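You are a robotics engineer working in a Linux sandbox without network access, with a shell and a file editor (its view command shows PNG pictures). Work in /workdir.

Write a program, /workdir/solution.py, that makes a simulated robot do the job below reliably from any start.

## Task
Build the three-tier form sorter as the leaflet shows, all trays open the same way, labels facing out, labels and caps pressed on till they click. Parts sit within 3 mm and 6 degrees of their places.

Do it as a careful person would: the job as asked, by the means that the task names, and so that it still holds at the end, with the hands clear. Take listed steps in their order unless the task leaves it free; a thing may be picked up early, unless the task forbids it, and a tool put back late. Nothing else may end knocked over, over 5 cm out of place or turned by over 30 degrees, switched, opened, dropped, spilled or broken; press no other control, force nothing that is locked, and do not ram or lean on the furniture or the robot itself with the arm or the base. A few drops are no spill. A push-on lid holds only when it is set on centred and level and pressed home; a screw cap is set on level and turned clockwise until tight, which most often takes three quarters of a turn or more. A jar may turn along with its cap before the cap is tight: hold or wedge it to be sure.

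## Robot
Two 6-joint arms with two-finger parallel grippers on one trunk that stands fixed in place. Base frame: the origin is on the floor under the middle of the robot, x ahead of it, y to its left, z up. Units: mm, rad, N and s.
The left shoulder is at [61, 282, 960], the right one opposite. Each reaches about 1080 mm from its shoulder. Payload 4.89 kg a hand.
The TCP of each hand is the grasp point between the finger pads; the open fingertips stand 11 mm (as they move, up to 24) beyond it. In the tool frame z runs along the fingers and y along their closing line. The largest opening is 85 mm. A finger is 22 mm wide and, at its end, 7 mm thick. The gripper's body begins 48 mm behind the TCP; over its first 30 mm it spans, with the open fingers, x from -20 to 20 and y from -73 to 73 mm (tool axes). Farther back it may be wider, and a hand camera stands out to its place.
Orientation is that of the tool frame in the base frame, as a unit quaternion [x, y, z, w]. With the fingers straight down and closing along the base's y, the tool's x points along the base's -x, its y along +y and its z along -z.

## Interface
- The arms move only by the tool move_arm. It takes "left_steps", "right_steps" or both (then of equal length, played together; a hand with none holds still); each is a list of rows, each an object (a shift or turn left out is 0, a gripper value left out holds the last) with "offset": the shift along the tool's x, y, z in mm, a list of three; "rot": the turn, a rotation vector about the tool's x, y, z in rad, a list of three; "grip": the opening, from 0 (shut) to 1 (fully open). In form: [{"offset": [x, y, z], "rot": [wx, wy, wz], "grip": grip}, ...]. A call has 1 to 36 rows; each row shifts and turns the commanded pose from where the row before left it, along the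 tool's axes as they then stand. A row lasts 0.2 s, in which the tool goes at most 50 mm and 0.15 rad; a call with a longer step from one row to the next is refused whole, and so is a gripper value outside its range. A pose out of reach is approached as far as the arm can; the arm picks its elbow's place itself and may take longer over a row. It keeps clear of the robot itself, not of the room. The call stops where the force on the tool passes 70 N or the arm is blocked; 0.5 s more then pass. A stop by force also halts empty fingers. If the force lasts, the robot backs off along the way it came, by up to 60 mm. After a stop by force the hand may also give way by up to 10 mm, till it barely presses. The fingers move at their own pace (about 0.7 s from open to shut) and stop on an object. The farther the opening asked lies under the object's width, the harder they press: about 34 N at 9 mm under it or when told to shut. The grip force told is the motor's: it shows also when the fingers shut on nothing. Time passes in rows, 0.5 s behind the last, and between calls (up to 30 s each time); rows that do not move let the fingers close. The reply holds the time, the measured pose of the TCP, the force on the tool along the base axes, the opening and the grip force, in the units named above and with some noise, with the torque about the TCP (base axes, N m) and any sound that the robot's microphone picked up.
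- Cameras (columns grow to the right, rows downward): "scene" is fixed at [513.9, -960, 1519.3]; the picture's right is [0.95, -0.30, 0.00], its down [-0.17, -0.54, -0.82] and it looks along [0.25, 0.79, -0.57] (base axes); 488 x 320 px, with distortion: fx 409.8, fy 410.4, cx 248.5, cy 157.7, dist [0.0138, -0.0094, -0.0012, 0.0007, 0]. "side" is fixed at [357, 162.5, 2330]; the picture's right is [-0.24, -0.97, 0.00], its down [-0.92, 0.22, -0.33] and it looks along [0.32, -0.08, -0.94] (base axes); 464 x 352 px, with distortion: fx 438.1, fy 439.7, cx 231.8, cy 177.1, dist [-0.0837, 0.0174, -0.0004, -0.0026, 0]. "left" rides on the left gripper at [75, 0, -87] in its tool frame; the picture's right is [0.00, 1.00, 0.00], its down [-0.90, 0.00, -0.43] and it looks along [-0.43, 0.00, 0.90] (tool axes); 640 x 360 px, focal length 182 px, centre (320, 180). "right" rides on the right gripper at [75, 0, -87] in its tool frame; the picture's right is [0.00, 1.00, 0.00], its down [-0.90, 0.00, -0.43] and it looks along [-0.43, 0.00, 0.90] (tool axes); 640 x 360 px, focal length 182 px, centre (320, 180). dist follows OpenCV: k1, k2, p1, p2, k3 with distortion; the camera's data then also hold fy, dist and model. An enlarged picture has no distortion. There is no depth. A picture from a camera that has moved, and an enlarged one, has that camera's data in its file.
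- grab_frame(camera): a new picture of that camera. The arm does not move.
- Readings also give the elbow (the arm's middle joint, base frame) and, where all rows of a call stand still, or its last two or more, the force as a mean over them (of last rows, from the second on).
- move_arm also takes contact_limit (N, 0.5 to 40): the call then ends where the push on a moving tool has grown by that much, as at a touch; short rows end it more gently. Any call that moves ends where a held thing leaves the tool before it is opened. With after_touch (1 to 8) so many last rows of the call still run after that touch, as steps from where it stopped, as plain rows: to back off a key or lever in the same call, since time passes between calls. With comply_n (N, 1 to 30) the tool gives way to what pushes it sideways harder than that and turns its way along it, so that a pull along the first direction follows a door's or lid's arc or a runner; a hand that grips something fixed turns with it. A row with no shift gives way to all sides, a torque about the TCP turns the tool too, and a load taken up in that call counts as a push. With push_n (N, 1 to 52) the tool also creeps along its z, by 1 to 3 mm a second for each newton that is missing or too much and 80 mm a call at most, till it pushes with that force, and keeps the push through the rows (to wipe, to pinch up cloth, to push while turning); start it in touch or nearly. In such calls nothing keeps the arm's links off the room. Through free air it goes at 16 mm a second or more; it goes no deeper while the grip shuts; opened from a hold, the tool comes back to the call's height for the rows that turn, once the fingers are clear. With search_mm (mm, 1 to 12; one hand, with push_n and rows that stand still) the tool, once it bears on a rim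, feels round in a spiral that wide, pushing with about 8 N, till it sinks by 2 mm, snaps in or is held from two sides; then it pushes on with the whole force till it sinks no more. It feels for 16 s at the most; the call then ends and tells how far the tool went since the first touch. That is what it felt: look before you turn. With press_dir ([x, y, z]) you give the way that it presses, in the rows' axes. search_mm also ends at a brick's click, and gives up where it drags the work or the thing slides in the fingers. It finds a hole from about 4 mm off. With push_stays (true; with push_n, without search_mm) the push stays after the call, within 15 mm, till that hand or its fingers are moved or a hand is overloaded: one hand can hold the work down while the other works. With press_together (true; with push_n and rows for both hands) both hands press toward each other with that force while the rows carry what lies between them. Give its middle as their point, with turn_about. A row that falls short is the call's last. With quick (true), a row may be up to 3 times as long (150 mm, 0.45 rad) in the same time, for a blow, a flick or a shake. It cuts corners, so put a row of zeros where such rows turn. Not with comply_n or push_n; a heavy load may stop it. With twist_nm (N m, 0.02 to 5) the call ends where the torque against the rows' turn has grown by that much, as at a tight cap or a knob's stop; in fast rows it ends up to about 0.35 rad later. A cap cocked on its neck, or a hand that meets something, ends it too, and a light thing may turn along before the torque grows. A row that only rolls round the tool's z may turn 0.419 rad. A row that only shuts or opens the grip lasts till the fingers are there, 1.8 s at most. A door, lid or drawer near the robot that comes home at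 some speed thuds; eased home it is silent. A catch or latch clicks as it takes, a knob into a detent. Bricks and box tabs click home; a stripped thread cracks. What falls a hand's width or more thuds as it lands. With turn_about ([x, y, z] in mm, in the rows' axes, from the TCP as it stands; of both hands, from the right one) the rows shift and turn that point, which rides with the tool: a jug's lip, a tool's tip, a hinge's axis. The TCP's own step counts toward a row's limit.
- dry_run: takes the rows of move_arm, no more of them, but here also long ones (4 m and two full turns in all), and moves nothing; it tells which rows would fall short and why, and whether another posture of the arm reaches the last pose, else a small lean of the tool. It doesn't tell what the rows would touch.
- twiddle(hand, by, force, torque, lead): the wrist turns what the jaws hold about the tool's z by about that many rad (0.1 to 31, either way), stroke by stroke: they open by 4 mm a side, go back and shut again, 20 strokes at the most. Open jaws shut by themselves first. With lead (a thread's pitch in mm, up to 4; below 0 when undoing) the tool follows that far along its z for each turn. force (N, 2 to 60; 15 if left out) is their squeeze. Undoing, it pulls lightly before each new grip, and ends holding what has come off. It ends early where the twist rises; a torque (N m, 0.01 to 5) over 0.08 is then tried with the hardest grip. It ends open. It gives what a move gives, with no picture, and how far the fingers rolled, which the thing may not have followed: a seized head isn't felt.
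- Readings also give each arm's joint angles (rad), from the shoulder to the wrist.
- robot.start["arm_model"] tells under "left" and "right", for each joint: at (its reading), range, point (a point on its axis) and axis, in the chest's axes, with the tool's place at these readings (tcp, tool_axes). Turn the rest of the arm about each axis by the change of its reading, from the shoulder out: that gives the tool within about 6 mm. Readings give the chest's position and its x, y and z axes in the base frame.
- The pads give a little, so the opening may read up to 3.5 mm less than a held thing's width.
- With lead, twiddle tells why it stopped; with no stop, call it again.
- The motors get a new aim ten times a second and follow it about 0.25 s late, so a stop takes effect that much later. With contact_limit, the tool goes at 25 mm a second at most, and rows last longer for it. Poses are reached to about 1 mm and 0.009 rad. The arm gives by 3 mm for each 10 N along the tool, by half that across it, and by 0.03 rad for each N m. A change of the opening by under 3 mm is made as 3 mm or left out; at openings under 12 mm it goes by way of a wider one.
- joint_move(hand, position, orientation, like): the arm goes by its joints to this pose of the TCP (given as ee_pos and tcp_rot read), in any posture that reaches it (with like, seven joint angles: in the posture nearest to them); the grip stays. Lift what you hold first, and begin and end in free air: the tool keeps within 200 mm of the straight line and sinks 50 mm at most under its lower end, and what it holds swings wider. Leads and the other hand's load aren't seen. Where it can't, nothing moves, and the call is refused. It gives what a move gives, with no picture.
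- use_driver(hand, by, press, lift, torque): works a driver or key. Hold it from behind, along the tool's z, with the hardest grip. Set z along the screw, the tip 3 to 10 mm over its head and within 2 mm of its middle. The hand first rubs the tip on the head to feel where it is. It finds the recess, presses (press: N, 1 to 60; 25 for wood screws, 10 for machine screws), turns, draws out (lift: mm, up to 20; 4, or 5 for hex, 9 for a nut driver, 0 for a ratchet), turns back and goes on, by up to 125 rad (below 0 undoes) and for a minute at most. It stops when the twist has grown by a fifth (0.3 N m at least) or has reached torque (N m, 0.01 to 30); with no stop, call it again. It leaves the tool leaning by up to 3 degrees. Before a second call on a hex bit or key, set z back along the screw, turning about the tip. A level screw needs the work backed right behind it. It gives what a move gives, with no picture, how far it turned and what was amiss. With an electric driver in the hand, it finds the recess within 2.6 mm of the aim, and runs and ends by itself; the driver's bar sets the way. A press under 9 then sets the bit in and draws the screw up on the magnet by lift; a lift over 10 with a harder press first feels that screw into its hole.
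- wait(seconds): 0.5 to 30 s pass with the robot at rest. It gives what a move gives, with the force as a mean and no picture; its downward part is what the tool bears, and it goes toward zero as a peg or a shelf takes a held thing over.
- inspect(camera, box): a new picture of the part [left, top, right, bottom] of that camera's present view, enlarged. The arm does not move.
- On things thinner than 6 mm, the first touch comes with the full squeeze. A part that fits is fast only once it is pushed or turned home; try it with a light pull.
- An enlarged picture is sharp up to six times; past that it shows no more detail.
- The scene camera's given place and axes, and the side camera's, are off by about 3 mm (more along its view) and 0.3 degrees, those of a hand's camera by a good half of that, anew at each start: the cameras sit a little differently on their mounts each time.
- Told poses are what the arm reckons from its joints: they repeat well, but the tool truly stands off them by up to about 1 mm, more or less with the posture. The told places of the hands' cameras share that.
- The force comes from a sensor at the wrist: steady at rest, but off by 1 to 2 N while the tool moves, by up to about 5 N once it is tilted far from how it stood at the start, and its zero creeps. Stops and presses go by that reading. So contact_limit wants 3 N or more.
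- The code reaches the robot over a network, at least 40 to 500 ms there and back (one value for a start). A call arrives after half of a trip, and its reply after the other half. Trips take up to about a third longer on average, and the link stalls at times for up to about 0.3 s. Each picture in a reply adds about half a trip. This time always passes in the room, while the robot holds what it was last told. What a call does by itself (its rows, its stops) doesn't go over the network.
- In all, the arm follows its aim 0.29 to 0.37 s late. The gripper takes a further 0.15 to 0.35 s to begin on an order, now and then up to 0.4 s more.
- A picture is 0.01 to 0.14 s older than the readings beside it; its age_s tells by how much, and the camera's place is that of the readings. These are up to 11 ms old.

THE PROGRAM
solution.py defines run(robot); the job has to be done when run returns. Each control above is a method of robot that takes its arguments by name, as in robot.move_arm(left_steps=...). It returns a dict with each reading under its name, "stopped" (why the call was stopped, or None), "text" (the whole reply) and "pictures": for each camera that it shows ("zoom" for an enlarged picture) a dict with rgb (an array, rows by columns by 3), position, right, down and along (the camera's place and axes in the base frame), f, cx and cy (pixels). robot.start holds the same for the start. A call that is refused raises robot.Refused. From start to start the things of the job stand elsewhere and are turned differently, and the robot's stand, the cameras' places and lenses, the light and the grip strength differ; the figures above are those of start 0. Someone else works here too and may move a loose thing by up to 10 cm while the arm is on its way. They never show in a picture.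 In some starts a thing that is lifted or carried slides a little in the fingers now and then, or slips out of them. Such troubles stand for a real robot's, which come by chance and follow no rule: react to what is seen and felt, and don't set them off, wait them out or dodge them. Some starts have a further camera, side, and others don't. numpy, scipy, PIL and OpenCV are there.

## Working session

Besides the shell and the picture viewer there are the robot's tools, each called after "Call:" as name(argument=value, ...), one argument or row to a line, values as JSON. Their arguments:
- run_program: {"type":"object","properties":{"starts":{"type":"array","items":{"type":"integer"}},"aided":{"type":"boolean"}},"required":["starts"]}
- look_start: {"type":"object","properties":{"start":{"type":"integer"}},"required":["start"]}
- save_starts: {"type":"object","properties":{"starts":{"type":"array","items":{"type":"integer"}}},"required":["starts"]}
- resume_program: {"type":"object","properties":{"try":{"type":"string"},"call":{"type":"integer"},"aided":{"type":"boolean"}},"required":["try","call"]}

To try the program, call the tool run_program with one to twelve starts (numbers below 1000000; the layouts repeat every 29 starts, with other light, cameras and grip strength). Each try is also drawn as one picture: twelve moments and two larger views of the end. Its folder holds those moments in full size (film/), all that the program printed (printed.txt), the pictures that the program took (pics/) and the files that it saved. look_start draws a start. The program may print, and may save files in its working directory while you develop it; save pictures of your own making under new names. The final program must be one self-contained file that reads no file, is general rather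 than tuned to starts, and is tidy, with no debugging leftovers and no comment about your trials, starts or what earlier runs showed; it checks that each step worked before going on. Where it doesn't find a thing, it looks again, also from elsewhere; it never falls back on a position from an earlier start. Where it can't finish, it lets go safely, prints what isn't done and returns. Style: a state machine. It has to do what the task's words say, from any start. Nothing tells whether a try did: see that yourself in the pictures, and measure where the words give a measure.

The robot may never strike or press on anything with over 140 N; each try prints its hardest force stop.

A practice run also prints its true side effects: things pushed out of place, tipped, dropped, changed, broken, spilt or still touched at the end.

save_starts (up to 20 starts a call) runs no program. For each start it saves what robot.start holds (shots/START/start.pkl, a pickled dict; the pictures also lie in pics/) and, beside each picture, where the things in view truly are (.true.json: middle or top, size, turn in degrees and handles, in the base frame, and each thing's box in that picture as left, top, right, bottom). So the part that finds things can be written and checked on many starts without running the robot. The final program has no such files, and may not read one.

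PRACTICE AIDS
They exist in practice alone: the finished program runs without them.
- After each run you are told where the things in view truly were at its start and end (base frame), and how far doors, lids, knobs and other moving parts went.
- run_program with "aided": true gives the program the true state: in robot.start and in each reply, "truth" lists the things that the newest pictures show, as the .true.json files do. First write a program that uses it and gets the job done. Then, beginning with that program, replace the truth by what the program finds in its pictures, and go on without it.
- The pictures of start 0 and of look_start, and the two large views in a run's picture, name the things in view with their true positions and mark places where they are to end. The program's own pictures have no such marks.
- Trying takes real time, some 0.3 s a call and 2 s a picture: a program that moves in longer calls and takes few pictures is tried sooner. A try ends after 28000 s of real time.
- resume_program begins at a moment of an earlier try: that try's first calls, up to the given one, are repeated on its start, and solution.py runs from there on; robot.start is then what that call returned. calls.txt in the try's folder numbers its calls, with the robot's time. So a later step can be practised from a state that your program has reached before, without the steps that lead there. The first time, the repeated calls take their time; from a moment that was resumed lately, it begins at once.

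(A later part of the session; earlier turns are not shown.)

```bash
cd /workdir && cat dev/j_eyes.py
```

```text
# ----------------------------------------------------------------- looking

OVERVIEWS = [((620, 230, 1050), 0.35), ((540, 190, 1130), 0.5), ((680, 260, 1100), 0.25)]
PARKING = (350, 330, 1100)
PATCHES = {"label": (9, 330, 2600, 26), "cap": (11, 130, 1000), "tray": (20, 6000, 200000)}
SEARCH_SPOTS = [(0, 0, 0), (-190, 0, 0), (190, 0, 0)] + [
    (x, side * y, 0) for x in (-115, 60, 220) for y in (170, 360, 520) for side in (-1, 1)]


class Eyes:
    """Takes the hands' cameras to where they are needed and keeps the bench up to date."""

    def __init__(self, bench, arms, planner):
        self.bench, self.arms, self.planner = bench, arms, planner
        self.duds, self.doubted = [], []

    def view(self, arm, point=None, radius=0.0):
        picture = arm.picture(point, radius)
        hands = [(hand_shape(round(min(each.opening + 0.8, 85))), each.pose) for each in self.arms]
        return View(picture, told_camera(picture) @ arm.trim, hands)

    def bring(self, arm, pose, opening=None):
        """Takes an arm to a pose by a free way. Fingers that stand too wide for it are narrowed first."""
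        narrower = opening is not None and opening < arm.opening - 3
        if narrower and self.planner.gaps(arm, pose[None], arm.hand_balls())[0] < 3:
            arm.grip(opening)
        if opening is not None and abs(opening - arm.opening) < 3:
            opening = None
        arm.travel(self.planner.route(arm, pose, opening), opening)

    def park(self, arm):
        """Takes an empty hand out of the way."""
        place = np.array(PARKING) * (1, arm.kinematics.side, 1)
        if np.linalg.norm(arm.pose[:3, 3] - place) > 20:
            roll = arm.kinematics.solve(arm.pose)[0][0, 5]
            upright = turn(Z * np.clip(roll, -1.5, 1.5) * -arm.kinematics.side) @ DOWN
            self.bring(arm, frame(place, upright))

    def look_from(self, point, distance, merit, *without):
        """Brings the handier camera to bear on a point, if need be from farther off; gives the arm, or None."""
        bench = self.bench
        bodies = bench.solids(*without) + bench.backdrop
        buried = -clearance(point[None, None], 3.0, bench.backdrop, 0.0)[0]
        point = point - 1.2 * buried * bench.table[:3, 0]
        for arm in sorted(self.arms, key=lambda each: -each.kinematics.side * point[1]):
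            if arm.load is None:
                if self.planner.other(arm).load is None:
                    self.park(self.planner.other(arm))
                for farther in (0, 65, 130):
                    pose = self.planner.vantage(arm, point, distance + farther, merit, bodies)
                    if pose is not None:
                        self.bring(arm, pose)
                        return arm
        return None

    def overview(self, attempt):
        """Takes both hands high over the table's front."""
        place, pitch = OVERVIEWS[attempt % len(OVERVIEWS)]
        for arm in sorted(self.arms, key=lambda each: each.kinematics.side * each.pose[1, 3]):
            self.bring(arm, frame(np.array(place) * (1, arm.kinematics.side, 1), turn(-Y * pitch) @ DOWN), 85)

    def locate_tray(self, tray, level, arms, views):
        """The pose of a level tray, or None; enlarged pictures tell which way it opens."""
        pose = find_tray(tray, views, level)
        if pose is None:
            return None
        close = [self.view(arm, pose[:3, 3], 135) for arm in arms]
        keep("tray", part=tray.name, views=close, bodies=[], pose=pose)
        return tray_facing(tray, pose, close, self.bench.solids(tray))

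    def review(self, attempt):
        """Makes sure where the tower stands and, with both hands free, the racks and their trays."""
        bench, top = self.bench, self.bench.top_tray()
        free = all(arm.load is None for arm in self.arms)
        if free:
            self.overview(attempt)
            arms = self.arms
            packed = [tray for tray in bench.things() if tray in bench.trays and not tray.stray and tray.seat is None]
        else:
            arms = [self.look_from(top.pose[:3, 3] + TRAY_HEIGHT * Z, 330, lambda way: 3 * way[2])]
            arms, packed = [arm for arm in arms if arm is not None], []
        views = [self.view(arm) for arm in arms]
        for tray in [top, *packed]:
            pose = self.refit(tray, views, (3, 3, 0.5, 0, 0, 0.02), 0.55)
            if pose is None and tray is top:
                pose = self.refit(tray, views, (12, 12, 0.5, 0, 0, 0.09), 0.6)
            if pose is None:
                pose = self.locate_tray(tray, tray.pose[2, 3], arms, views)
            if tray is not top:
                tray.pose, tray.sure = tray.pose if pose is None else pose, pose is not None
            elif pose is not None:
                bench.move_tower(pose @ flat_frame(0, 0, 0, np.pi * (pose[:3, 0] @ top.pose[:3, 0] < 0)))
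        for arm in self.arms if free else ():
            self.review_rack(arm, views)

    def still_seated(self, part):
        """Whether a built-in part is seen in its seat, from where the hands stand or else from close by."""
        point = part.pose[:3, 3]

        def seen_by(arm):
            views = [self.view(arm, point, part.shape.size + 15)]
            return self.refit(part, views, (1.5, 1.5, 1, 0, 0, 0), 0.45) is not None

        if any(map(seen_by, sorted(self.arms, key=lambda arm: gap_between(arm.pose, part.pose)[0]))):
            return True
        arm = self.look_from(point, 200, lambda way: -4 * abs(angle_between(way, Z) - 0.6), part)
        return arm is None or seen_by(arm)

    def review_rack(self, arm, views):
        """Follows the rack on an arm's side, if it has been shoved."""
        shape, pose = self.bench.racks[arm.kinematics.side]
        bodies = [body for body in self.bench.solids() if body[1] is not pose]
        found = find_shoved(shape, pose, views, bodies)
        if found is not None:
            close = [self.view(arm, apply(found, (x, 0, RAIL_TOP)), 90) for x in (-70, 70)]
            self.bench.move_rack(arm.kinematics.side, fit(shape, found, close, (3, 3, 0.3, 0, 0, 0.02), bodies).pose)

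    def survey(self, attempt):
        """Finds the table, the trays, the racks with what they hold, and the loose parts."""
        bench = self.bench
        self.overview(attempt)
        for arm in self.arms:
            arm.calibrate()
        views = [self.view(arm) for arm in self.arms]
        bench.table = find_table(views, TABLE_HEIGHT)
        bench.racks = {}
        bench.backdrop = find_backdrop(views, bench.table, 385)
        for part in bench.parts:
            part.lose()
        for tray, level in zip(bench.trays, TABLE_HEIGHT + np.array([0, BOARD_TOP, BOARD_TOP])):
            tray.pose, tray.sure = self.locate_tray(tray, level, self.arms, views), True
            if tray.pose is None:
                raise Setback(f"the {tray.name} is not seen")
            tray.homes["rack"] = tray.pose
        for side in (-1, 1):
            views += self.survey_rack(side, attempt)
        self.sight(views)
        keep('survey', part='', views=views, bodies=bench.solids(), pose=None)

    def survey_rack(self, side, attempt):
        bench, views = self.bench, []
        along, across = bench.table[:3, 0], bench.table[:3, 1]
        base = bench.trays[0].pose[:3, 3]
        middle = base + side * 410 * across + 30 * Z
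        for lean in (-0.45, 0.3):
            wanted = unit(Z + lean * along - side * 0.2 * (1 + attempt) * across)
            arm = self.look_from(middle, 280, lambda way: 6 * way @ wanted)
            if arm is not None:
                views += [self.view(arm, middle + step * along, 95) for step in (-80, 80)]
        views += [self.view(arm)] if arm is not None else []
        guess = find_rack(views, bench.table, base, side)
        if guess is None:
            raise Setback("a rack is not seen")
        rack = fit(rack_shape(side), guess, views, (4, 4, 0.3, 0, 0, 0.02), bench.solids()).pose
        bench.racks[side] = rack_shape(side), rack
        stock = [(bench.risers, frame((x, 0, RAIL_TOP + 20)), 2) for x in RAIL_RISERS]
        stock += [(bench.caps, frame((x, 0, RAIL_TOP + 7)), 2) for x in RAIL_CAPS]
        stock += [([bench.divider], flat_frame(0, -HOLDER_Y, BOARD_TOP + 20, np.pi / 2), 15)] * (side < 0)
        for parts, slot, play in stock:
            part = next((each for each in parts if each.pose is None), None)
            if part is not None:
                found = fit(part.shape, rack @ slot, views, (play, 2, 0.5, 0, 0, 0), bench.solids(), rack[:3, :3])
                note("stock", part.name, found.pose, found.share, found.count, self.painted(part, found.pose, views))
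                if found.share > 0.45 and self.painted(part, found.pose, views) > 0.6:
                    part.pose, part.sure, part.homes["rack"] = found.pose, True, found.pose
        return views

    def painted(self, part, pose, views, colour=None):
        """The share of a label's or a cap's visible bulk that shows its colour, or the one given."""
        if part.colour == "pale" or part in self.bench.trays:
            return 1.0
        points, bodies = apply(pose, 0.75 * part.shape.points), self.bench.solids(part)
        window = 18 * (part in self.bench.labels)
        shown = [view.shows(colour or part.colour, points[view.sees(points, bodies)], window) for view in views]
        return float(np.concatenate(shown).mean()) if sum(map(len, shown)) > 5 else 0.0

    def sightings(self, part, views):
        """Places where the views show a patch like the part that no known thing accounts for."""
        bench = self.bench
        known = [apply(other.pose, other.shape.points) for other in bench.things()
                 if other.sure and (other.colour == part.colour or other is bench.divider)]
        known.append(apply(bench.backdrop[1][1], LEAFLET * (1, 0.98, 0.95) + 14 * Z))
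        points = []
        for view in views:
            for uv in view.blobs(part.colour, TABLE_HEIGHT + 12, *PATCHES[part.name.split()[-1]], known=known):
                ray = view.rays(uv)
                point = bench.surface(view.eye, ray)
                if point is not None and point[2] > TABLE_HEIGHT - 2:
                    point = point + ray * 9 / min(ray[2], -0.3)
                    if self.worth_a_look(part, point):
                        points.append(point)
        places, points = [], np.reshape(points, (-1, 3))
        while len(points):
            near = np.linalg.norm(points[:, None] - points, axis=2) < 1.1 * part.shape.size
            group = near[near.sum(1).argmax()]
            places.append((int(group.sum()), points[group].mean(0)))
            points = points[~group]
        return places

    def worth_a_look(self, part, point):
        """Whether a point is open from above, and neither a like part's place nor tried before."""
        bench = self.bench
        taken = [other.pose[:3, 3] for other in bench.things(part) if other.name == part.name]
        return (clearance(point[None, None], 0.0, bench.backdrop, 1.0)[0] > -12
                and all(np.linalg.norm(point - other) > 14 for other in self.duds + taken)
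                and (part in bench.trays or bench.levels(point[None], part)[0] < point[2] + 35))

    def sight(self, views):
        """Gives rough places to those labels and caps that have none."""
        bench = self.bench
        for parts in [[label] for label in bench.labels] + [bench.caps]:
            missing = [part for part in parts if part.pose is None]
            for count, point in self.sightings(missing[0], views) if missing else ():
                note("sighting", parts[0].name, count, point)
                if missing and count >= 2 and self.worth_a_look(missing[0], point):
                    missing.pop(0).pose = frame(point)

    def leads(self, part, spot, views, wide, least):
        """Rough poses in which the close views of a spot or the wide ones may show the part, the best first."""
        bench, poses = self.bench, []
        if part.colour != "pale":
            poses += [frame(point) for count, point in self.sightings(part, views + wide)
                      if count > 1 or np.linalg.norm(point - spot) < 150]
        spots = open_spots(bench.solids(), spot, 135, round(3 * grain(part.shape.size)))
        spots = spots[~bench.by_colour(part, spots) & (clearance(spots[:, None], 0.0, bench.backdrop) > 20)]
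        if len(spots) and len(views) > 1:
            found = spot_by_edges(part, spots, views, bench.solids())
            note("by edges", *[x for merit, pose in found[:3] for x in (merit, pose[:3, 3])])
            poses += [pose for merit, pose in found[:3] if merit > least]
        return poses

    def search(self, part, attempt):
        """Looks for a part, first where it was last seen and then ever farther from there."""
        bench, tower = self.bench, self.bench.trays[0].pose
        start = apply(bench.table, (250, -250, 0)) if part.last_seen is None else part.last_seen
        spots = [start] + sorted(apply(tower, SEARCH_SPOTS), key=lambda spot: np.linalg.norm(spot - start))
        self.duds, self.doubted = self.doubted, []
        for spot in np.array(spots):
            spot[2] = max(bench.levels(spot[None])[0], TABLE_HEIGHT) + 8
            outward = unit((spot - tower[:3, 3] - X) * (1, 1, 0))
            views, wide = [], []
            for side in (-1, 1):
                wanted = unit(Z + 0.45 * turn(Z * side * (1.0 + 0.4 * (attempt % 3))) @ outward)
                arm = self.look_from(spot, 280, lambda way: 6 * way @ wanted)
                if arm is not None:
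                    views.append(self.view(arm, spot, 110 + part.shape.size))
                    wide += [] if part.colour == "pale" else [self.view(arm)]
            keep("search", part=part.name, views=views + wide, bodies=bench.solids(), pose=None, spot=spot)
            if self.at_home(part, views):
                return
            for pose in self.leads(part, spot, views, wide, 1.7 - 0.3 * attempt):
                if self.worth_a_look(part, pose[:3, 3]):
                    part.pose = pose
                    self.examine(part)
                    if part.sure:
                        return

    def at_home(self, part, views):
        """Whether the views show the part in a hole or a slot that takes it; its pose is then set.

        The divider may stand there with one end raised.
        """
        spread, least = ((6, 6, 2, 0, 0, 0), 0.56) if part.shape.round else ((3, 14, 2, 0, 0.02, 0.02), 0.66)
        stands = [np.eye(4)]
        if part is self.bench.divider:
            spread = (3, 14, 2, 0.025, 0.03, 0.02)
            stands = [frame(abs(tilt) * part.shape.most[1] * Z, turn(X * tilt)) for tilt in np.linspace(-0.2, 0.2, 7)]
        for home in part.homes.values():
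            found = max((fit(part.shape, home @ stand, views, spread, self.bench.solids(part), home[:3, :3])
                         for stand in stands), key=lambda each: each.share * min(each.count, 120))
            note("at home", part.name, found.pose[:3, 3] - home[:3, 3], found.share, found.count)
            if found.share > least and found.count > 120 and self.painted(part, found.pose, views) > 0.6:
                part.pose, part.sure, part.doubtful = found.pose, True, False
                return True
        return False

    def examine(self, part):
        """Looks at a sighted part from several sides, till it is clear how it lies or that it isn't there."""
        bench, views, guess = self.bench, [], None
        point, size = part.pose[:3, 3].copy(), max(part.shape.size, 32)

        def merit(way):
            apart = min([angle_between(way, view.eye - point) for view in views] + [0.9])
            sideways = 0.0 if guess is None else abs(way @ guess.pose[:3, 2])
            return 2 * apart + sideways - 2 * abs(angle_between(way, Z) - 0.62)

        for _ in range(5):
            arm = self.look_from(point, 128 + 1.8 * size, merit, part)
            if arm is None:
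                break
            views.append(self.view(arm, point, size + 30))
            if len(views) >= 3:
                if self.at_home(part, views):
                    return
                guess = self.recognise(part, views)
                if guess is None or not part.doubtful:
                    break
                point = part.pose[:3, 3]
        keep("examine", part=part.name, point=point, views=views, bodies=bench.solids(part), pose=part.pose)
        if guess is None:
            self.duds.append(point)
            part.lose()
        self.sight(views)
        for other in bench.things(part):
            if not other.sure and np.linalg.norm(other.pose[:3, 3] - point) < 50:
                self.recognise(other, views)
                other.sure = other.sure and not other.doubtful

    def recognise(self, part, views):
        """Takes the pose that the views show for a sighted part; gives the Guess, or None."""
        bench, point, size = self.bench, part.pose[:3, 3], part.shape.size
        bodies = bench.solids(part)
        spots = open_spots(bodies, point, size + 25, round(3 * grain(size)))
        by_colour = bench.by_colour(part, point[None])[0]
        guess = identify(part, spots, views, bodies, by_colour) if len(spots) else None
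        if guess is None or guess.merit < 1.5 or self.mere_shade(part, guess.pose, views):
            note("unrecognised", part.name, point, guess and guess.merit)
            part.sure = False
            return None
        pose, part.doubtful = bench.settled(part, guess.pose), guess.margin < 0.12
        if part in bench.labels + bench.trays:
            facing = (tray_facing if part in bench.trays else label_facing)(part, pose, views, bodies)
            pose, part.doubtful = (pose, True) if facing is None else (facing, False)
        elif part in bench.caps:
            part.doubtful |= np.abs(pose[2, :3]).max() < 0.9999 and not part.laid_out
        part.pose, part.sure = pose, True
        note("recognised", part.name, part.pose, guess.merit, guess.margin, guess.flat, part.doubtful)
        return guess

    def mere_shade(self, part, pose, views):
        """Whether what looks like a cap beside the base tray is only a dark corner of its wall."""
        base = self.bench.trays[0]
        outside = (np.abs(apply(inverse(base.pose), pose[:3, 3])[:2]) > (114, 80)).any()
        return part in self.bench.caps and outside and self.painted(part, pose, views, base.colour) > 0.3

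    def doubt(self, part):
        """Forgets where a part seems to lie, so that the next search passes that place by."""
        self.doubted.append(part.pose[:3, 3])
        part.lose()

    def refit(self, part, views, spread, least=0.35):
        """Fits a part where it is thought to be; gives the pose, or None if it isn't there."""
        found = fit(part.shape, part.pose, views, spread, self.bench.solids(part))
        painted = self.painted(part, found.pose, views)
        note("refit", part.name, found.pose[:3, 3] - part.pose[:3, 3], rotvec(found.pose[:3, :3] @ part.pose[:3, :3].T), found.share, found.count, painted)
        keep("refit", part=part.name, views=views, prior=part.pose, pose=found.pose, bodies=self.bench.solids(part))
        return found.pose if found.share > least and found.count > 12 and painted > 0.4 else None

    def close_view(self, arm, part, margin=15):
        """What a hand sees of a part that it holds or stands over."""
        return self.view(arm, None if part.shape.size > 50 else part.pose[:3, 3], part.shape.size + margin)

    def line_up(self, arm, support, from_aside):
        """Looks at the arm's load near its seat, and gives the pose of the tray that takes it.

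        A load that has moved in the fingers is also looked at from aside.
        """
        part, spread = arm.load, (4, 4, 1, 0.004, 0.004, 0.02)
        whole = self.view(arm)
        if part in self.bench.trays:
            corners = sorted(apply(support.pose, [(x, y, TRAY_HEIGHT) for x, y in HOLES]),
                             key=lambda corner: -np.linalg.norm(corner - part.pose[:3, 3]))
            views, close = [whole] + [self.view(arm, corner, 60) for corner in corners[:2]], [whole]
        else:
            close = [self.view(arm, part.pose[:3, 3] - Z * (0.4 * part.kind.entry + 5), part.shape.size + 16)]
            views = [whole, *close]
        found = self.refit(support, views, spread, 0.45)
        if found is None or from_aside or self.in_hand(arm, close):
            aside = self.side_views(arm)
            seen = self.refit(support, aside, spread, 0.45)
            found = seen if found is None else found
            if found is None:
                raise Setback(f"the {support.name} is not where it was")
            for view in aside if seen is not None else ():
                view.move(found @ inverse(seen) @ view.camera)
                close.append(view)
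            self.in_hand(arm, close)
        return found

    def side_views(self, arm):
        """What the other hand sees of this arm's load and of what lies under it."""
        part, along = arm.load, self.bench.table[:3, 0]
        across = -arm.kinematics.side * self.bench.table[:3, 1]
        tray = part in self.bench.trays
        point = part.pose[:3, 3] + (90 * across - 15 * Z) * tray
        wanted = unit(across + 0.8 * Z - 0.3 * along)
        helper = self.look_from(point, 240, lambda way: 5 * way @ wanted, part)
        if helper is None:
            return []
        if tray:
            return [self.view(helper, point - 30 * across + step * along, 85) for step in (-55, 55)]
        return [self.view(helper), self.view(helper, point, part.shape.size + 25)]

    def in_hand(self, arm, views):
        """Brings the hold on the arm's load up to date; tells whether it has moved in the fingers."""
        part, bodies, R = arm.load, self.bench.solids(arm.load), arm.pose[:3, :3]
        pose, pads = arm.pose @ inverse(arm.grasp), apply(arm.pose, (0, 0, finger_tip(arm.opening) - 8))
        play, droop = (1.0, 0.03) if part in self.bench.trays else (0.3, 0.01)

        def fitted(guess, down, aside, along, angle):
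            return fit(part.shape, guess, views, (aside, play, along, droop, angle, 0.01), bodies,
                       R @ axes_from(down, Y), pads)

        close = found = fitted(pose, arm.plumb, 1.2, 0.6, 0.01 if part in self.bench.labels else 0.04)
        least = close.share + (0.14 if len(views) == 1 else 0.05)
        ways = [arm.plumb] + [arm.downward()] * (angle_between(arm.plumb, arm.downward()) > 0.3)
        others = [(arm.plumb, fitted(arm.pose @ inverse(arm.hold), arm.plumb, 1.5, 1.2, 0.04))]
        others += [(down, fitted(shifted(pose, slide * R @ down), down, 2.5, 4.5, 0.2))
                   for down in ways for slide in np.arange(0, min(part.shape.size, 36), 6)]
        for down, wide in others:
            sunk = (apply(wide.pose @ inverse(pose), pads) - pads) @ R @ down
            worth = wide.share - max(0.002 * sunk, -0.04 * sunk)
            if worth > least:
                found, least = wide, worth
        D = inverse(arm.pose) @ found.pose @ arm.grasp
        note("in hand", part.name, found.pose[:3, 3] - pose[:3, 3], rotvec(D[:3, :3]), close.share, found.share, found.count)
        keep("hand", part=part.name, views=views, prior=pose, pose=found.pose, bodies=[], tool=arm.pose, opening=arm.opening, plumb=arm.plumb)
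        if found.share < 0.36:
            raise Setback(f"the {part.name} is not seen in the hand")
        part.pose, arm.hold = found.pose, inverse(found.pose) @ arm.pose
        return found is not close
```

```bash
cd /workdir && cat dev/d_parts.py dev/e_kinds.py dev/h_bench.py
```

```text
# ------------------------------------------------------ the parts of the kit

TRAY_HEIGHT, LIP_HEIGHT, TIER = 36.0, 16.0, 76.0
HOLES = [(90.0, 91.0), (90.0, -91.0), (-90.0, 91.0), (-90.0, -91.0)]
GUIDE_X = 70.0
RAIL_RISERS, RAIL_CAPS = (-115.0, -69.0, -23.0, 115.0), (23.0, 69.0)
BOARD_TOP, RAIL_TOP, HOLDER_Y = 8.0, 24.0, 50.0


def tray_shape(guides):
    """Origin under the middle of the floor, x toward the back wall."""
    boxes = [[(-117, 117), (-83, 83), (0, 4)], [(114, 117), (-80, 80), (4, 36)],
             [(-117, -114), (-80, 80), (4, 16)], [(-117, -114), (-15, 15), (16, 26)]]
    for side in (-1, 1):
        boxes.append([(-117, 117), (80 * side, 83 * side), (4, 36)])
        for way in (-1, 1) if guides else ():
            boxes.append([(GUIDE_X + 4.5 * way, GUIDE_X + 6.5 * way), (72 * side, 80 * side), (4, 36)])
    return Shape(boxes, rods=[(x, y, 0, 36, 9.5, 9.5) for x, y in HOLES],
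                 rings=[(x, y, 36, 4.25) for x, y in HOLES], pitch=6)


def rack_shape(side):
    """A packing board with its rail; origin on the table under the middle of the rail."""
    boxes = [[(-140, 140), (-255 * side, 75 * side), (0, BOARD_TOP)],
             [(-130, 130), (-12, 12), (BOARD_TOP, RAIL_TOP)]]
    for way in (-1, 1) if side < 0 else ():
        boxes.append([(-50, 50), (2.6 * way - HOLDER_Y, 8.5 * way - HOLDER_Y), (BOARD_TOP, 20)])
    return Shape(boxes, pitch=8)


PLAIN_TRAY, TOP_TRAY = tray_shape(False), tray_shape(True)
RISER_SHAPE = Shape(rods=[(0, 0, -20, 20, 7, 7), (0, 0, -29, 29, 4, 4), (0, 0, 29, 34, 4, 2),
                          (0, 0, -34, -29, 2, 4)], rings=[(0, 0, 34, 2), (0, 0, -34, 2)], pitch=2)
CAP_SHAPE = Shape(rods=[(0, 0, -7, 3, 9, 9), (0, 0, 3, 7, 9, 6), (0, 0, -12.5, -7, 4, 4),
                        (0, 0, -15, -12.5, 2.5, 4)],
                  rings=[(0, 0, 3, 9), (0, 0, 7, 6), (0, 0, -15, 2.5)], pitch=2)
LABEL_SHAPE = Shape([[(-5.75, 5.75), (-28.75, 28.75), (-9.75, 9.75)]], pitch=2.5)
DIVIDER_SHAPE = Shape([[(-2, 2), (-78.5, 78.5), (-20, 20)]], pitch=4)


# ---------------------------------------------------------------- the hand

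CAMERA_BALL = (81, 0, -107, 24)


def finger_tip(opening):
    """How far the fingertips stand beyond the TCP."""
    return math.sqrt(57.5 ** 2 - (opening / 2 - 5.6) ** 2) - 33.0


def finger_lines(opening):
    """The outline of the two finger plates as the hand's own camera sees it."""
    tip, paths = finger_tip(opening), []
    for side in (-1, 1):
        y, back = side * opening / 2, side * (opening / 2 + 6.5)
        paths += [[(-11, y, tip - 24), (-11, y, tip - 8)], [(-4, y, tip), (4, y, tip)],
                  [(10.15, y + side, tip - 2.2), (10.15, back - side, tip - 2.2)],
                  [(11, back, tip - 15), (11, back, tip - 7)],
                  [(11, y + 2.5 * side, tip - 37.5), (11, back - 0.5 * side, tip - 37.5)]]
    return Shape(paths=paths, pitch=1.0)


@functools.lru_cache(maxsize=None)
def hand_shape(opening):
    """What the hand hides from a camera."""
    tip, half = finger_tip(opening), opening / 2
    boxes = [[(-21, 21), (-43, 43), (-100, -47)]]
    for side in (-1, 1):
        for x, y0, y1, z0, z1 in ((11.3, half + 0.3, half + 7.3, tip - 38, tip + 0.3),
                                  (8, half + 7, half + 15, tip - 45, tip - 5),
                                  (20, half - 1, half + 36, tip - 60, tip - 38),
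                                  (20, half * 0.6 - 1, half + 36, -95, tip - 48)):
            boxes.append([(-x, x), (side * y0, side * y1), (z0, z1)])
    return Shape(boxes, rods=[(0, 0, -290, -100, 42, 42)], pitch=100)


@functools.lru_cache(maxsize=None)
def hand_balls(opening):
    """Balls (x, y, z, r) in the tool frame that fill the gripper, its camera and the last joint."""
    tip, half = finger_tip(opening), opening / 2
    balls = [(0, 0, z, 43) for z in range(-130, -281, -30)]
    balls += [CAMERA_BALL, (58, 0, -121, 17), (-40, 0, -100, 22), (-40, 0, -122, 22)]
    for side in (-1, 1):
        balls += [(x, side * (half + y), tip - 0.5, 0.5)
                  for x in (-10.5, -5, 0, 5, 10.5) for y in (0.5, 6.5)]
        balls += [(x, side * (half + 3.5), tip - z, 3.5)
                  for x in (-7.5, 0, 7.5) for z in (4, 10, 16, 23, 31)]
        balls += [(x, side * (half + 9.5), tip - z, 4.5) for x in (-3.5, 3.5) for z in (12, 20, 29)]
        balls += [(0, side * (half + 14), tip - 38, 10), (0, side * 8, -66, 20), (0, side * 22, -85, 22)]
        for x in (-7, 7):
            balls += [(x, side * (half + 8), tip - 49, 13), (x, side * (half + 21), tip - 52, 13),
                      (x, side * (half / 2 + 29), tip / 2 - 64, 15)]
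    return np.array(balls, float)


@functools.lru_cache(maxsize=None)
def grip_balls(width, spare):
    """The hand as it stands open round a thing, with its fingertips as they shut on it."""
    shut = hand_balls(width)
    return np.vstack([hand_balls(min(width + spare, 85)), shut[shut[:, 3] < 1]])


# ------------------------------------------- how each kind may be held and laid

def pinches(shape, middle, closing, ahead, angles, reaches, slides):
    """Tool poses in a part's frame, with the width held and a cost for a poor hold.

    The fingers close along one axis through the middle and point along `ahead`, turned about
    that axis by the angles. Their tips pass the middle by a reach and stand aside by a slide.
    """
    middle, closing = np.array(middle, float), unit(closing)
    run = np.arange(0, 43, 0.1)
    half = run[np.argmax(shape.distance(middle + run[:, None] * closing) > -1e-6)]
    pad = np.array([(x, 0, -z) for x in range(-10, 11, 2) for z in range(1, 36, 2)], float)
    pad[:, 2] += finger_tip(2 * half)
    balls = hand_balls(round(2 * half + 6))
    found = []
    for angle, reach, slide in itertools.product(angles, reaches, slides):
        R = axes_from(turn(closing * math.radians(angle)) @ ahead, closing)
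        pose = frame(middle + R @ (slide, 0, reach - finger_tip(2 * half)), R)
        touched = pad[shape.distance(apply(pose, pad + (half - 0.25) * Y)) < 0]
        free = (shape.distance(apply(pose, balls[:, :3])) - balls[:, 3]).min()
        if len(touched) >= 6 and free > 1.5:
            spread = np.linalg.norm(touched - touched.mean(0), axis=1).mean()
            x, _, z = touched.mean(0)
            cost = 3.5 / spread + 3 / min(11 - abs(x), finger_tip(2 * half) - z) + 0.01 * abs(slide)
            found += [(pose, 2 * half, cost), (pose @ frame(R=turn(Z * np.pi)), 2 * half, cost)]
    return found


class Kind:
    """What like parts share: the shape, the turns that leave it as it was, and the holds.

    A part may be laid down in one of its rests; after a fall it may also stand on a perch.
    The entry tells how far above its seat it first meets its mate.
    """

    def __init__(self, shape, turns, holds, rests, entry, perches=()):
        self.shape, self.entry = shape, entry
        self.turns = np.array([frame(R=R) for R in turns])
        self.holds, self.widths, self.costs = (np.array(column) for column in zip(*holds))
        turned = shape.distance(shape.points @ rests[0].T * (-1, -1, 1) @ rests[0])
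        self.period = np.pi if turned.max() < 0.5 else 2 * np.pi
        self.rests, self.perches = ([frame(Z * -(shape.points @ R[2]).min(), R) for R in each]
                                    for each in (rests, perches))


def make_kinds():
    spins = [turn(Z * angle) for angle in np.radians(np.arange(0, 360, 20))]
    flips = [np.eye(3), turn(X * np.pi), turn(Y * np.pi), turn(Z * np.pi)]
    circle, side = np.arange(0, 360, 11.25), turn(Y * np.pi / 2)
    kinds = {}
    for name, shape in (("tray", PLAIN_TRAY), ("top tray", TOP_TRAY)):
        holds = [hold for y in (-81.5, 81.5) for hold in pinches(
            shape, (0, y, 20), Y, -Z, range(-40, 41, 10), (5, 9), (-16, 0, 16))]
        kinds[name] = Kind(shape, flips[:1], holds, flips[:1], 14)
    holds = [hold for z in (0, 9) for hold in pinches(
        RISER_SHAPE, (0, 0, z), Y, -Z, (0, 15, 30, 40, 45, 50, 60, 75, 90), (0, 4, 9, 14), (-5, -3.5, 0, 3.5, 5))]
    holds += pinches(RISER_SHAPE, (0, 0, 0), Z, X, (0,), (2.5, 4.5), (-6, 0, 6))
    kinds["riser"] = Kind(RISER_SHAPE, spins + [R @ flips[1] for R in spins], holds, [side], 14, flips[:1])
    holds = pinches(CAP_SHAPE, (0, 0, -1), Y, -Z, circle[:17], (1.5, 4, 6.5), (-7, -3.5, 0, 3.5, 7))
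    holds += pinches(CAP_SHAPE, (0, 0, -4), Z, X, (0,), (4, 7), (-4, 0, 4))
    kinds["cap"] = Kind(CAP_SHAPE, spins, holds, [side], 8, flips[:2])
    holds = pinches(LABEL_SHAPE, (0, 0, 0), Y, -Z, circle, (-2.2, 0.5, 3.2, 7), (-8, -3, 0, 3, 8))
    for y in (-14, 0, 14):
        holds += pinches(LABEL_SHAPE, (0, y, 0), X, -Z, circle, (1, 6), (0,))
        holds += pinches(LABEL_SHAPE, (0, y, 0), Z, X, circle, (-1, 3), (-8, 0, 8))
    kinds["label"] = Kind(LABEL_SHAPE, flips[:1], holds, [flips[0], side, side.T], 10)
    holds = [hold for y in (0, 25, 50) for hold in pinches(
        DIVIDER_SHAPE, (0, y, 10), X, -Z, range(-50, 51, 10), (8, 14), (0,))]
    for y in (30, 55):
        holds += pinches(DIVIDER_SHAPE, (0, y, 0), Z, X, range(-45, 46, 15), (0.6, 4, 9), (0,))
    kinds["divider"] = Kind(DIVIDER_SHAPE, flips, holds, [flips[0], side], 33)
    return kinds


class Part:
    """One thing of the kit.

    Its pose is None till it is sighted, and rough till it is sure. A doubtful part has been looked
    at, but it is not clear which way round it lies. A stray one has left the place where it was
    packed. Its homes are the poses in which a hole or a slot would hold it, and its seat is set
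    once it is built in. A missed one was once not seen in its seat and has not been taken up since.
    """

    def __init__(self, name, kind, colour):
        self.name, self.kind, self.colour = name, kind, colour
        self.shape = kind.shape
        self.pose = self.seat = None
        self.sure = self.doubtful = self.stray = self.laid_out = self.clicked = self.missed = False
        self.last_seen, self.homes = None, {}

    def lose(self):
        self.pose, self.sure = None, False

    def offsets(self, goal):
        """How each of its points stands off its place at the goal, were it turned the nearest way."""
        poses = goal @ self.kind.turns
        nearest = poses[np.einsum("nij,ij->n", poses[:, :3, :3], self.pose[:3, :3]).argmax()]
        points = self.shape.points * (Z if self.shape.round else 1)
        return apply(self.pose, points) - apply(nearest, points)


# ------------------------------------------------- what is known of the bench

TABLE_HEIGHT = 740.0
TABLE_SHAPE = Shape([[(0, 750), (-1200, 0), (-40, 0)]], pitch=5000)
COLOURS = ("blue", "green", "red")
Step = collections.namedtuple("Step", "name choices support seat")


@functools.lru_cache(maxsize=None)
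def lump(radius):
    """Stands in for a thing that has only been sighted."""
    return Shape(rods=[(0, 0, -10, max(12, radius / 2.6), radius, radius)], pitch=100)


class Bench:
    """The table, what stands fast on it, the parts of the kit, and the steps of the leaflet."""

    def __init__(self):
        kinds = make_kinds()
        self.trays = [Part(f"{colour} tray", kinds["top tray" if colour == "red" else "tray"], colour)
                      for colour in COLOURS]
        self.labels = [Part(f"{colour} label", kinds["label"], colour) for colour in COLOURS]
        self.risers = [Part("riser", kinds["riser"], "pale") for _ in range(8)]
        self.caps = [Part("cap", kinds["cap"], "black") for _ in range(4)]
        self.divider = Part("divider", kinds["divider"], "pale")
        self.parts = [*self.trays, *self.labels, *self.risers, *self.caps, self.divider]
        self.table = None
        self.racks, self.backdrop = {}, []
        self.steps = list(self._leaflet())

    def _leaflet(self):
        """The steps in their order. A seat is given in the frame of the base tray."""
        corners = [f"{'rear' if x > 0 else 'front'} {'left' if y > 0 else 'right'}" for x, y in HOLES]
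        for tier, (tray, label) in enumerate(zip(self.trays, self.labels)):
            floor = tier * TIER
            if tier > 0:
                yield Step(tray.name, [tray], self.trays[tier - 1], frame(Z * floor))
            if tier == 2:
                yield Step("divider", [self.divider], tray, frame((GUIDE_X, 0, floor + 24)))
            yield Step(label.name, [label], tray, frame((-115.5, 0, floor + 26)))
            name, choices, height = ("cap", self.caps, 7) if tier == 2 else ("riser", self.risers, 20)
            for corner, (x, y) in zip(corners, HOLES):
                yield Step(f"{corner} {name} on the {tray.name}", choices, tray,
                           frame((x, y, floor + TRAY_HEIGHT + height)))

    def things(self, *without):
        return [part for part in self.parts if part.pose is not None and part not in without]

    def solids(self, *without):
        """The bodies whose shapes and places are known well."""
        ground = [] if self.table is None else [(TABLE_SHAPE, self.table), *self.racks.values()]
        return ground + [(part.shape, part.pose) for part in self.things(*without) if part.sure]

    def obstacles(self, *without):
        """All that a hand has to keep clear of."""
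        lumps = [(lump(round(part.shape.size)), part.pose) for part in self.things(*without) if not part.sure]
        return self.solids(*without) + self.backdrop + lumps

    def surface(self, eye, ray):
        """Where a ray first meets a known surface, or None."""
        points = eye + np.arange(40, 1200, 1.5)[:, None] * ray
        solid = clearance(points[:, None], 0.0, self.solids(), 1.0) < 0
        return points[solid.argmax()] if solid.any() else None

    def by_colour(self, part, points):
        """Whether the part would stand out by its colour at each of these points."""
        tray = self.trays[self.labels.index(part)] if part in self.labels else None
        if tray is None or tray.pose is None:
            return np.full(len(points), part.colour != "pale")
        return (np.abs(apply(inverse(tray.pose), points) - 18 * Z) > (130, 96, 34)).any(1)

    def inland(self, points):
        """Whether points lie well behind the table's front edge."""
        return apply(inverse(self.table), points)[..., 0] > 130

    def goal(self, step):
        return self.trays[0].pose @ step.seat

    def top_tray(self):
        return [tray for tray in self.trays if tray.seat is not None][-1]

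    def move_tower(self, pose):
        """Takes a new pose of the topmost built-in tray for all that is built together."""
        base = flat_frame(*pose[:2, 3], TABLE_HEIGHT, yaw_of(pose))
        for part in self.parts:
            if part.seat is not None:
                part.pose = base @ part.seat

    def move_rack(self, side, pose):
        """Takes a new pose of a rack for all that lies on it."""
        shape, was = self.racks[side]
        self.racks[side] = shape, pose

        def carried(thing):
            local = inverse(was) @ thing
            aboard = (np.abs(local[:3, 3] - shape.middle) < shape.most - shape.middle)[:2].all()
            return pose @ local if aboard else thing

        for part in self.parts:
            if "rack" in part.homes:
                part.homes["rack"] = carried(part.homes["rack"])
            if part.pose is not None and part.seat is None and part not in self.trays:
                part.pose = carried(part.pose)

    def levels(self, points, *without):
        """The height of the topmost known surface at each of the points' places."""
        heights = np.arange(TABLE_HEIGHT + 230.5, TABLE_HEIGHT - 2, -1.0)
        column = points[:, None] * (1, 1, 0) + heights[:, None] * Z
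        solid = clearance(column.reshape(-1, 1, 3), 0.0, self.solids(*without), 1.0) < 0
        solid = solid.reshape(len(points), -1)
        return np.where(solid.any(1), heights[solid.argmax(1)] + 0.5, 0.0)

    def settled(self, part, pose):
        """The pose with a round part's y axis level, and laid flat where it nearly lies flat."""
        R = pose[:3, :3]
        if part.shape.round and abs(R[2, 2]) < 0.995:
            R = axes_from(R[:, 2], np.cross(Z, R[:, 2]))
        up = np.abs(R[2]).argmax()
        flat = frame(pose[:3, 3], swing(R[:, up] * np.sign(R[2, up]), Z) @ R)
        points = apply(flat, part.shape.points)
        drop = points[:, 2].min() - self.levels(pose[None, :3, 3], part)[0]
        if part.shape.size * math.acos(min(abs(R[2, up]), 1)) < 2.8 and abs(drop) < 2:
            return shifted(flat, -drop * Z)
        return frame(pose[:3, 3], R)

    def clearings(self, part):
        """Level places with room round them, where a small part can be laid down."""
        spots = level_grid(self.table, np.arange(48, 340, 24), np.arange(-1100, -99, 25), 0).reshape(-1, 3)
        ring = np.array([turn(Z * angle)[:, 0] for angle in np.arange(8) * np.pi / 4])
        spots[:, 2] = self.levels(spots, part)
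        above = spots[:, None] + np.vstack([Z, Z + 22 * ring]) * (1, 1, 26)
        room = clearance(above, 0.0, self.obstacles(part))
        spots = spots[(room > 24) & (spots[:, 2] < TABLE_HEIGHT + 20)]
        round_about = self.levels((spots[:, None] + 38 * ring).reshape(-1, 3), part).reshape(-1, 8)
        spots = spots[(round_about == spots[:, 2:]).all(1)]
        for tray in self.things(part):
            if tray in self.trays and (tray.colour == part.colour or tray.seat is not None):
                spots = spots[(np.abs(apply(inverse(tray.pose), spots)[:, :2]) > (117, 83)).any(1)]
        return spots
```

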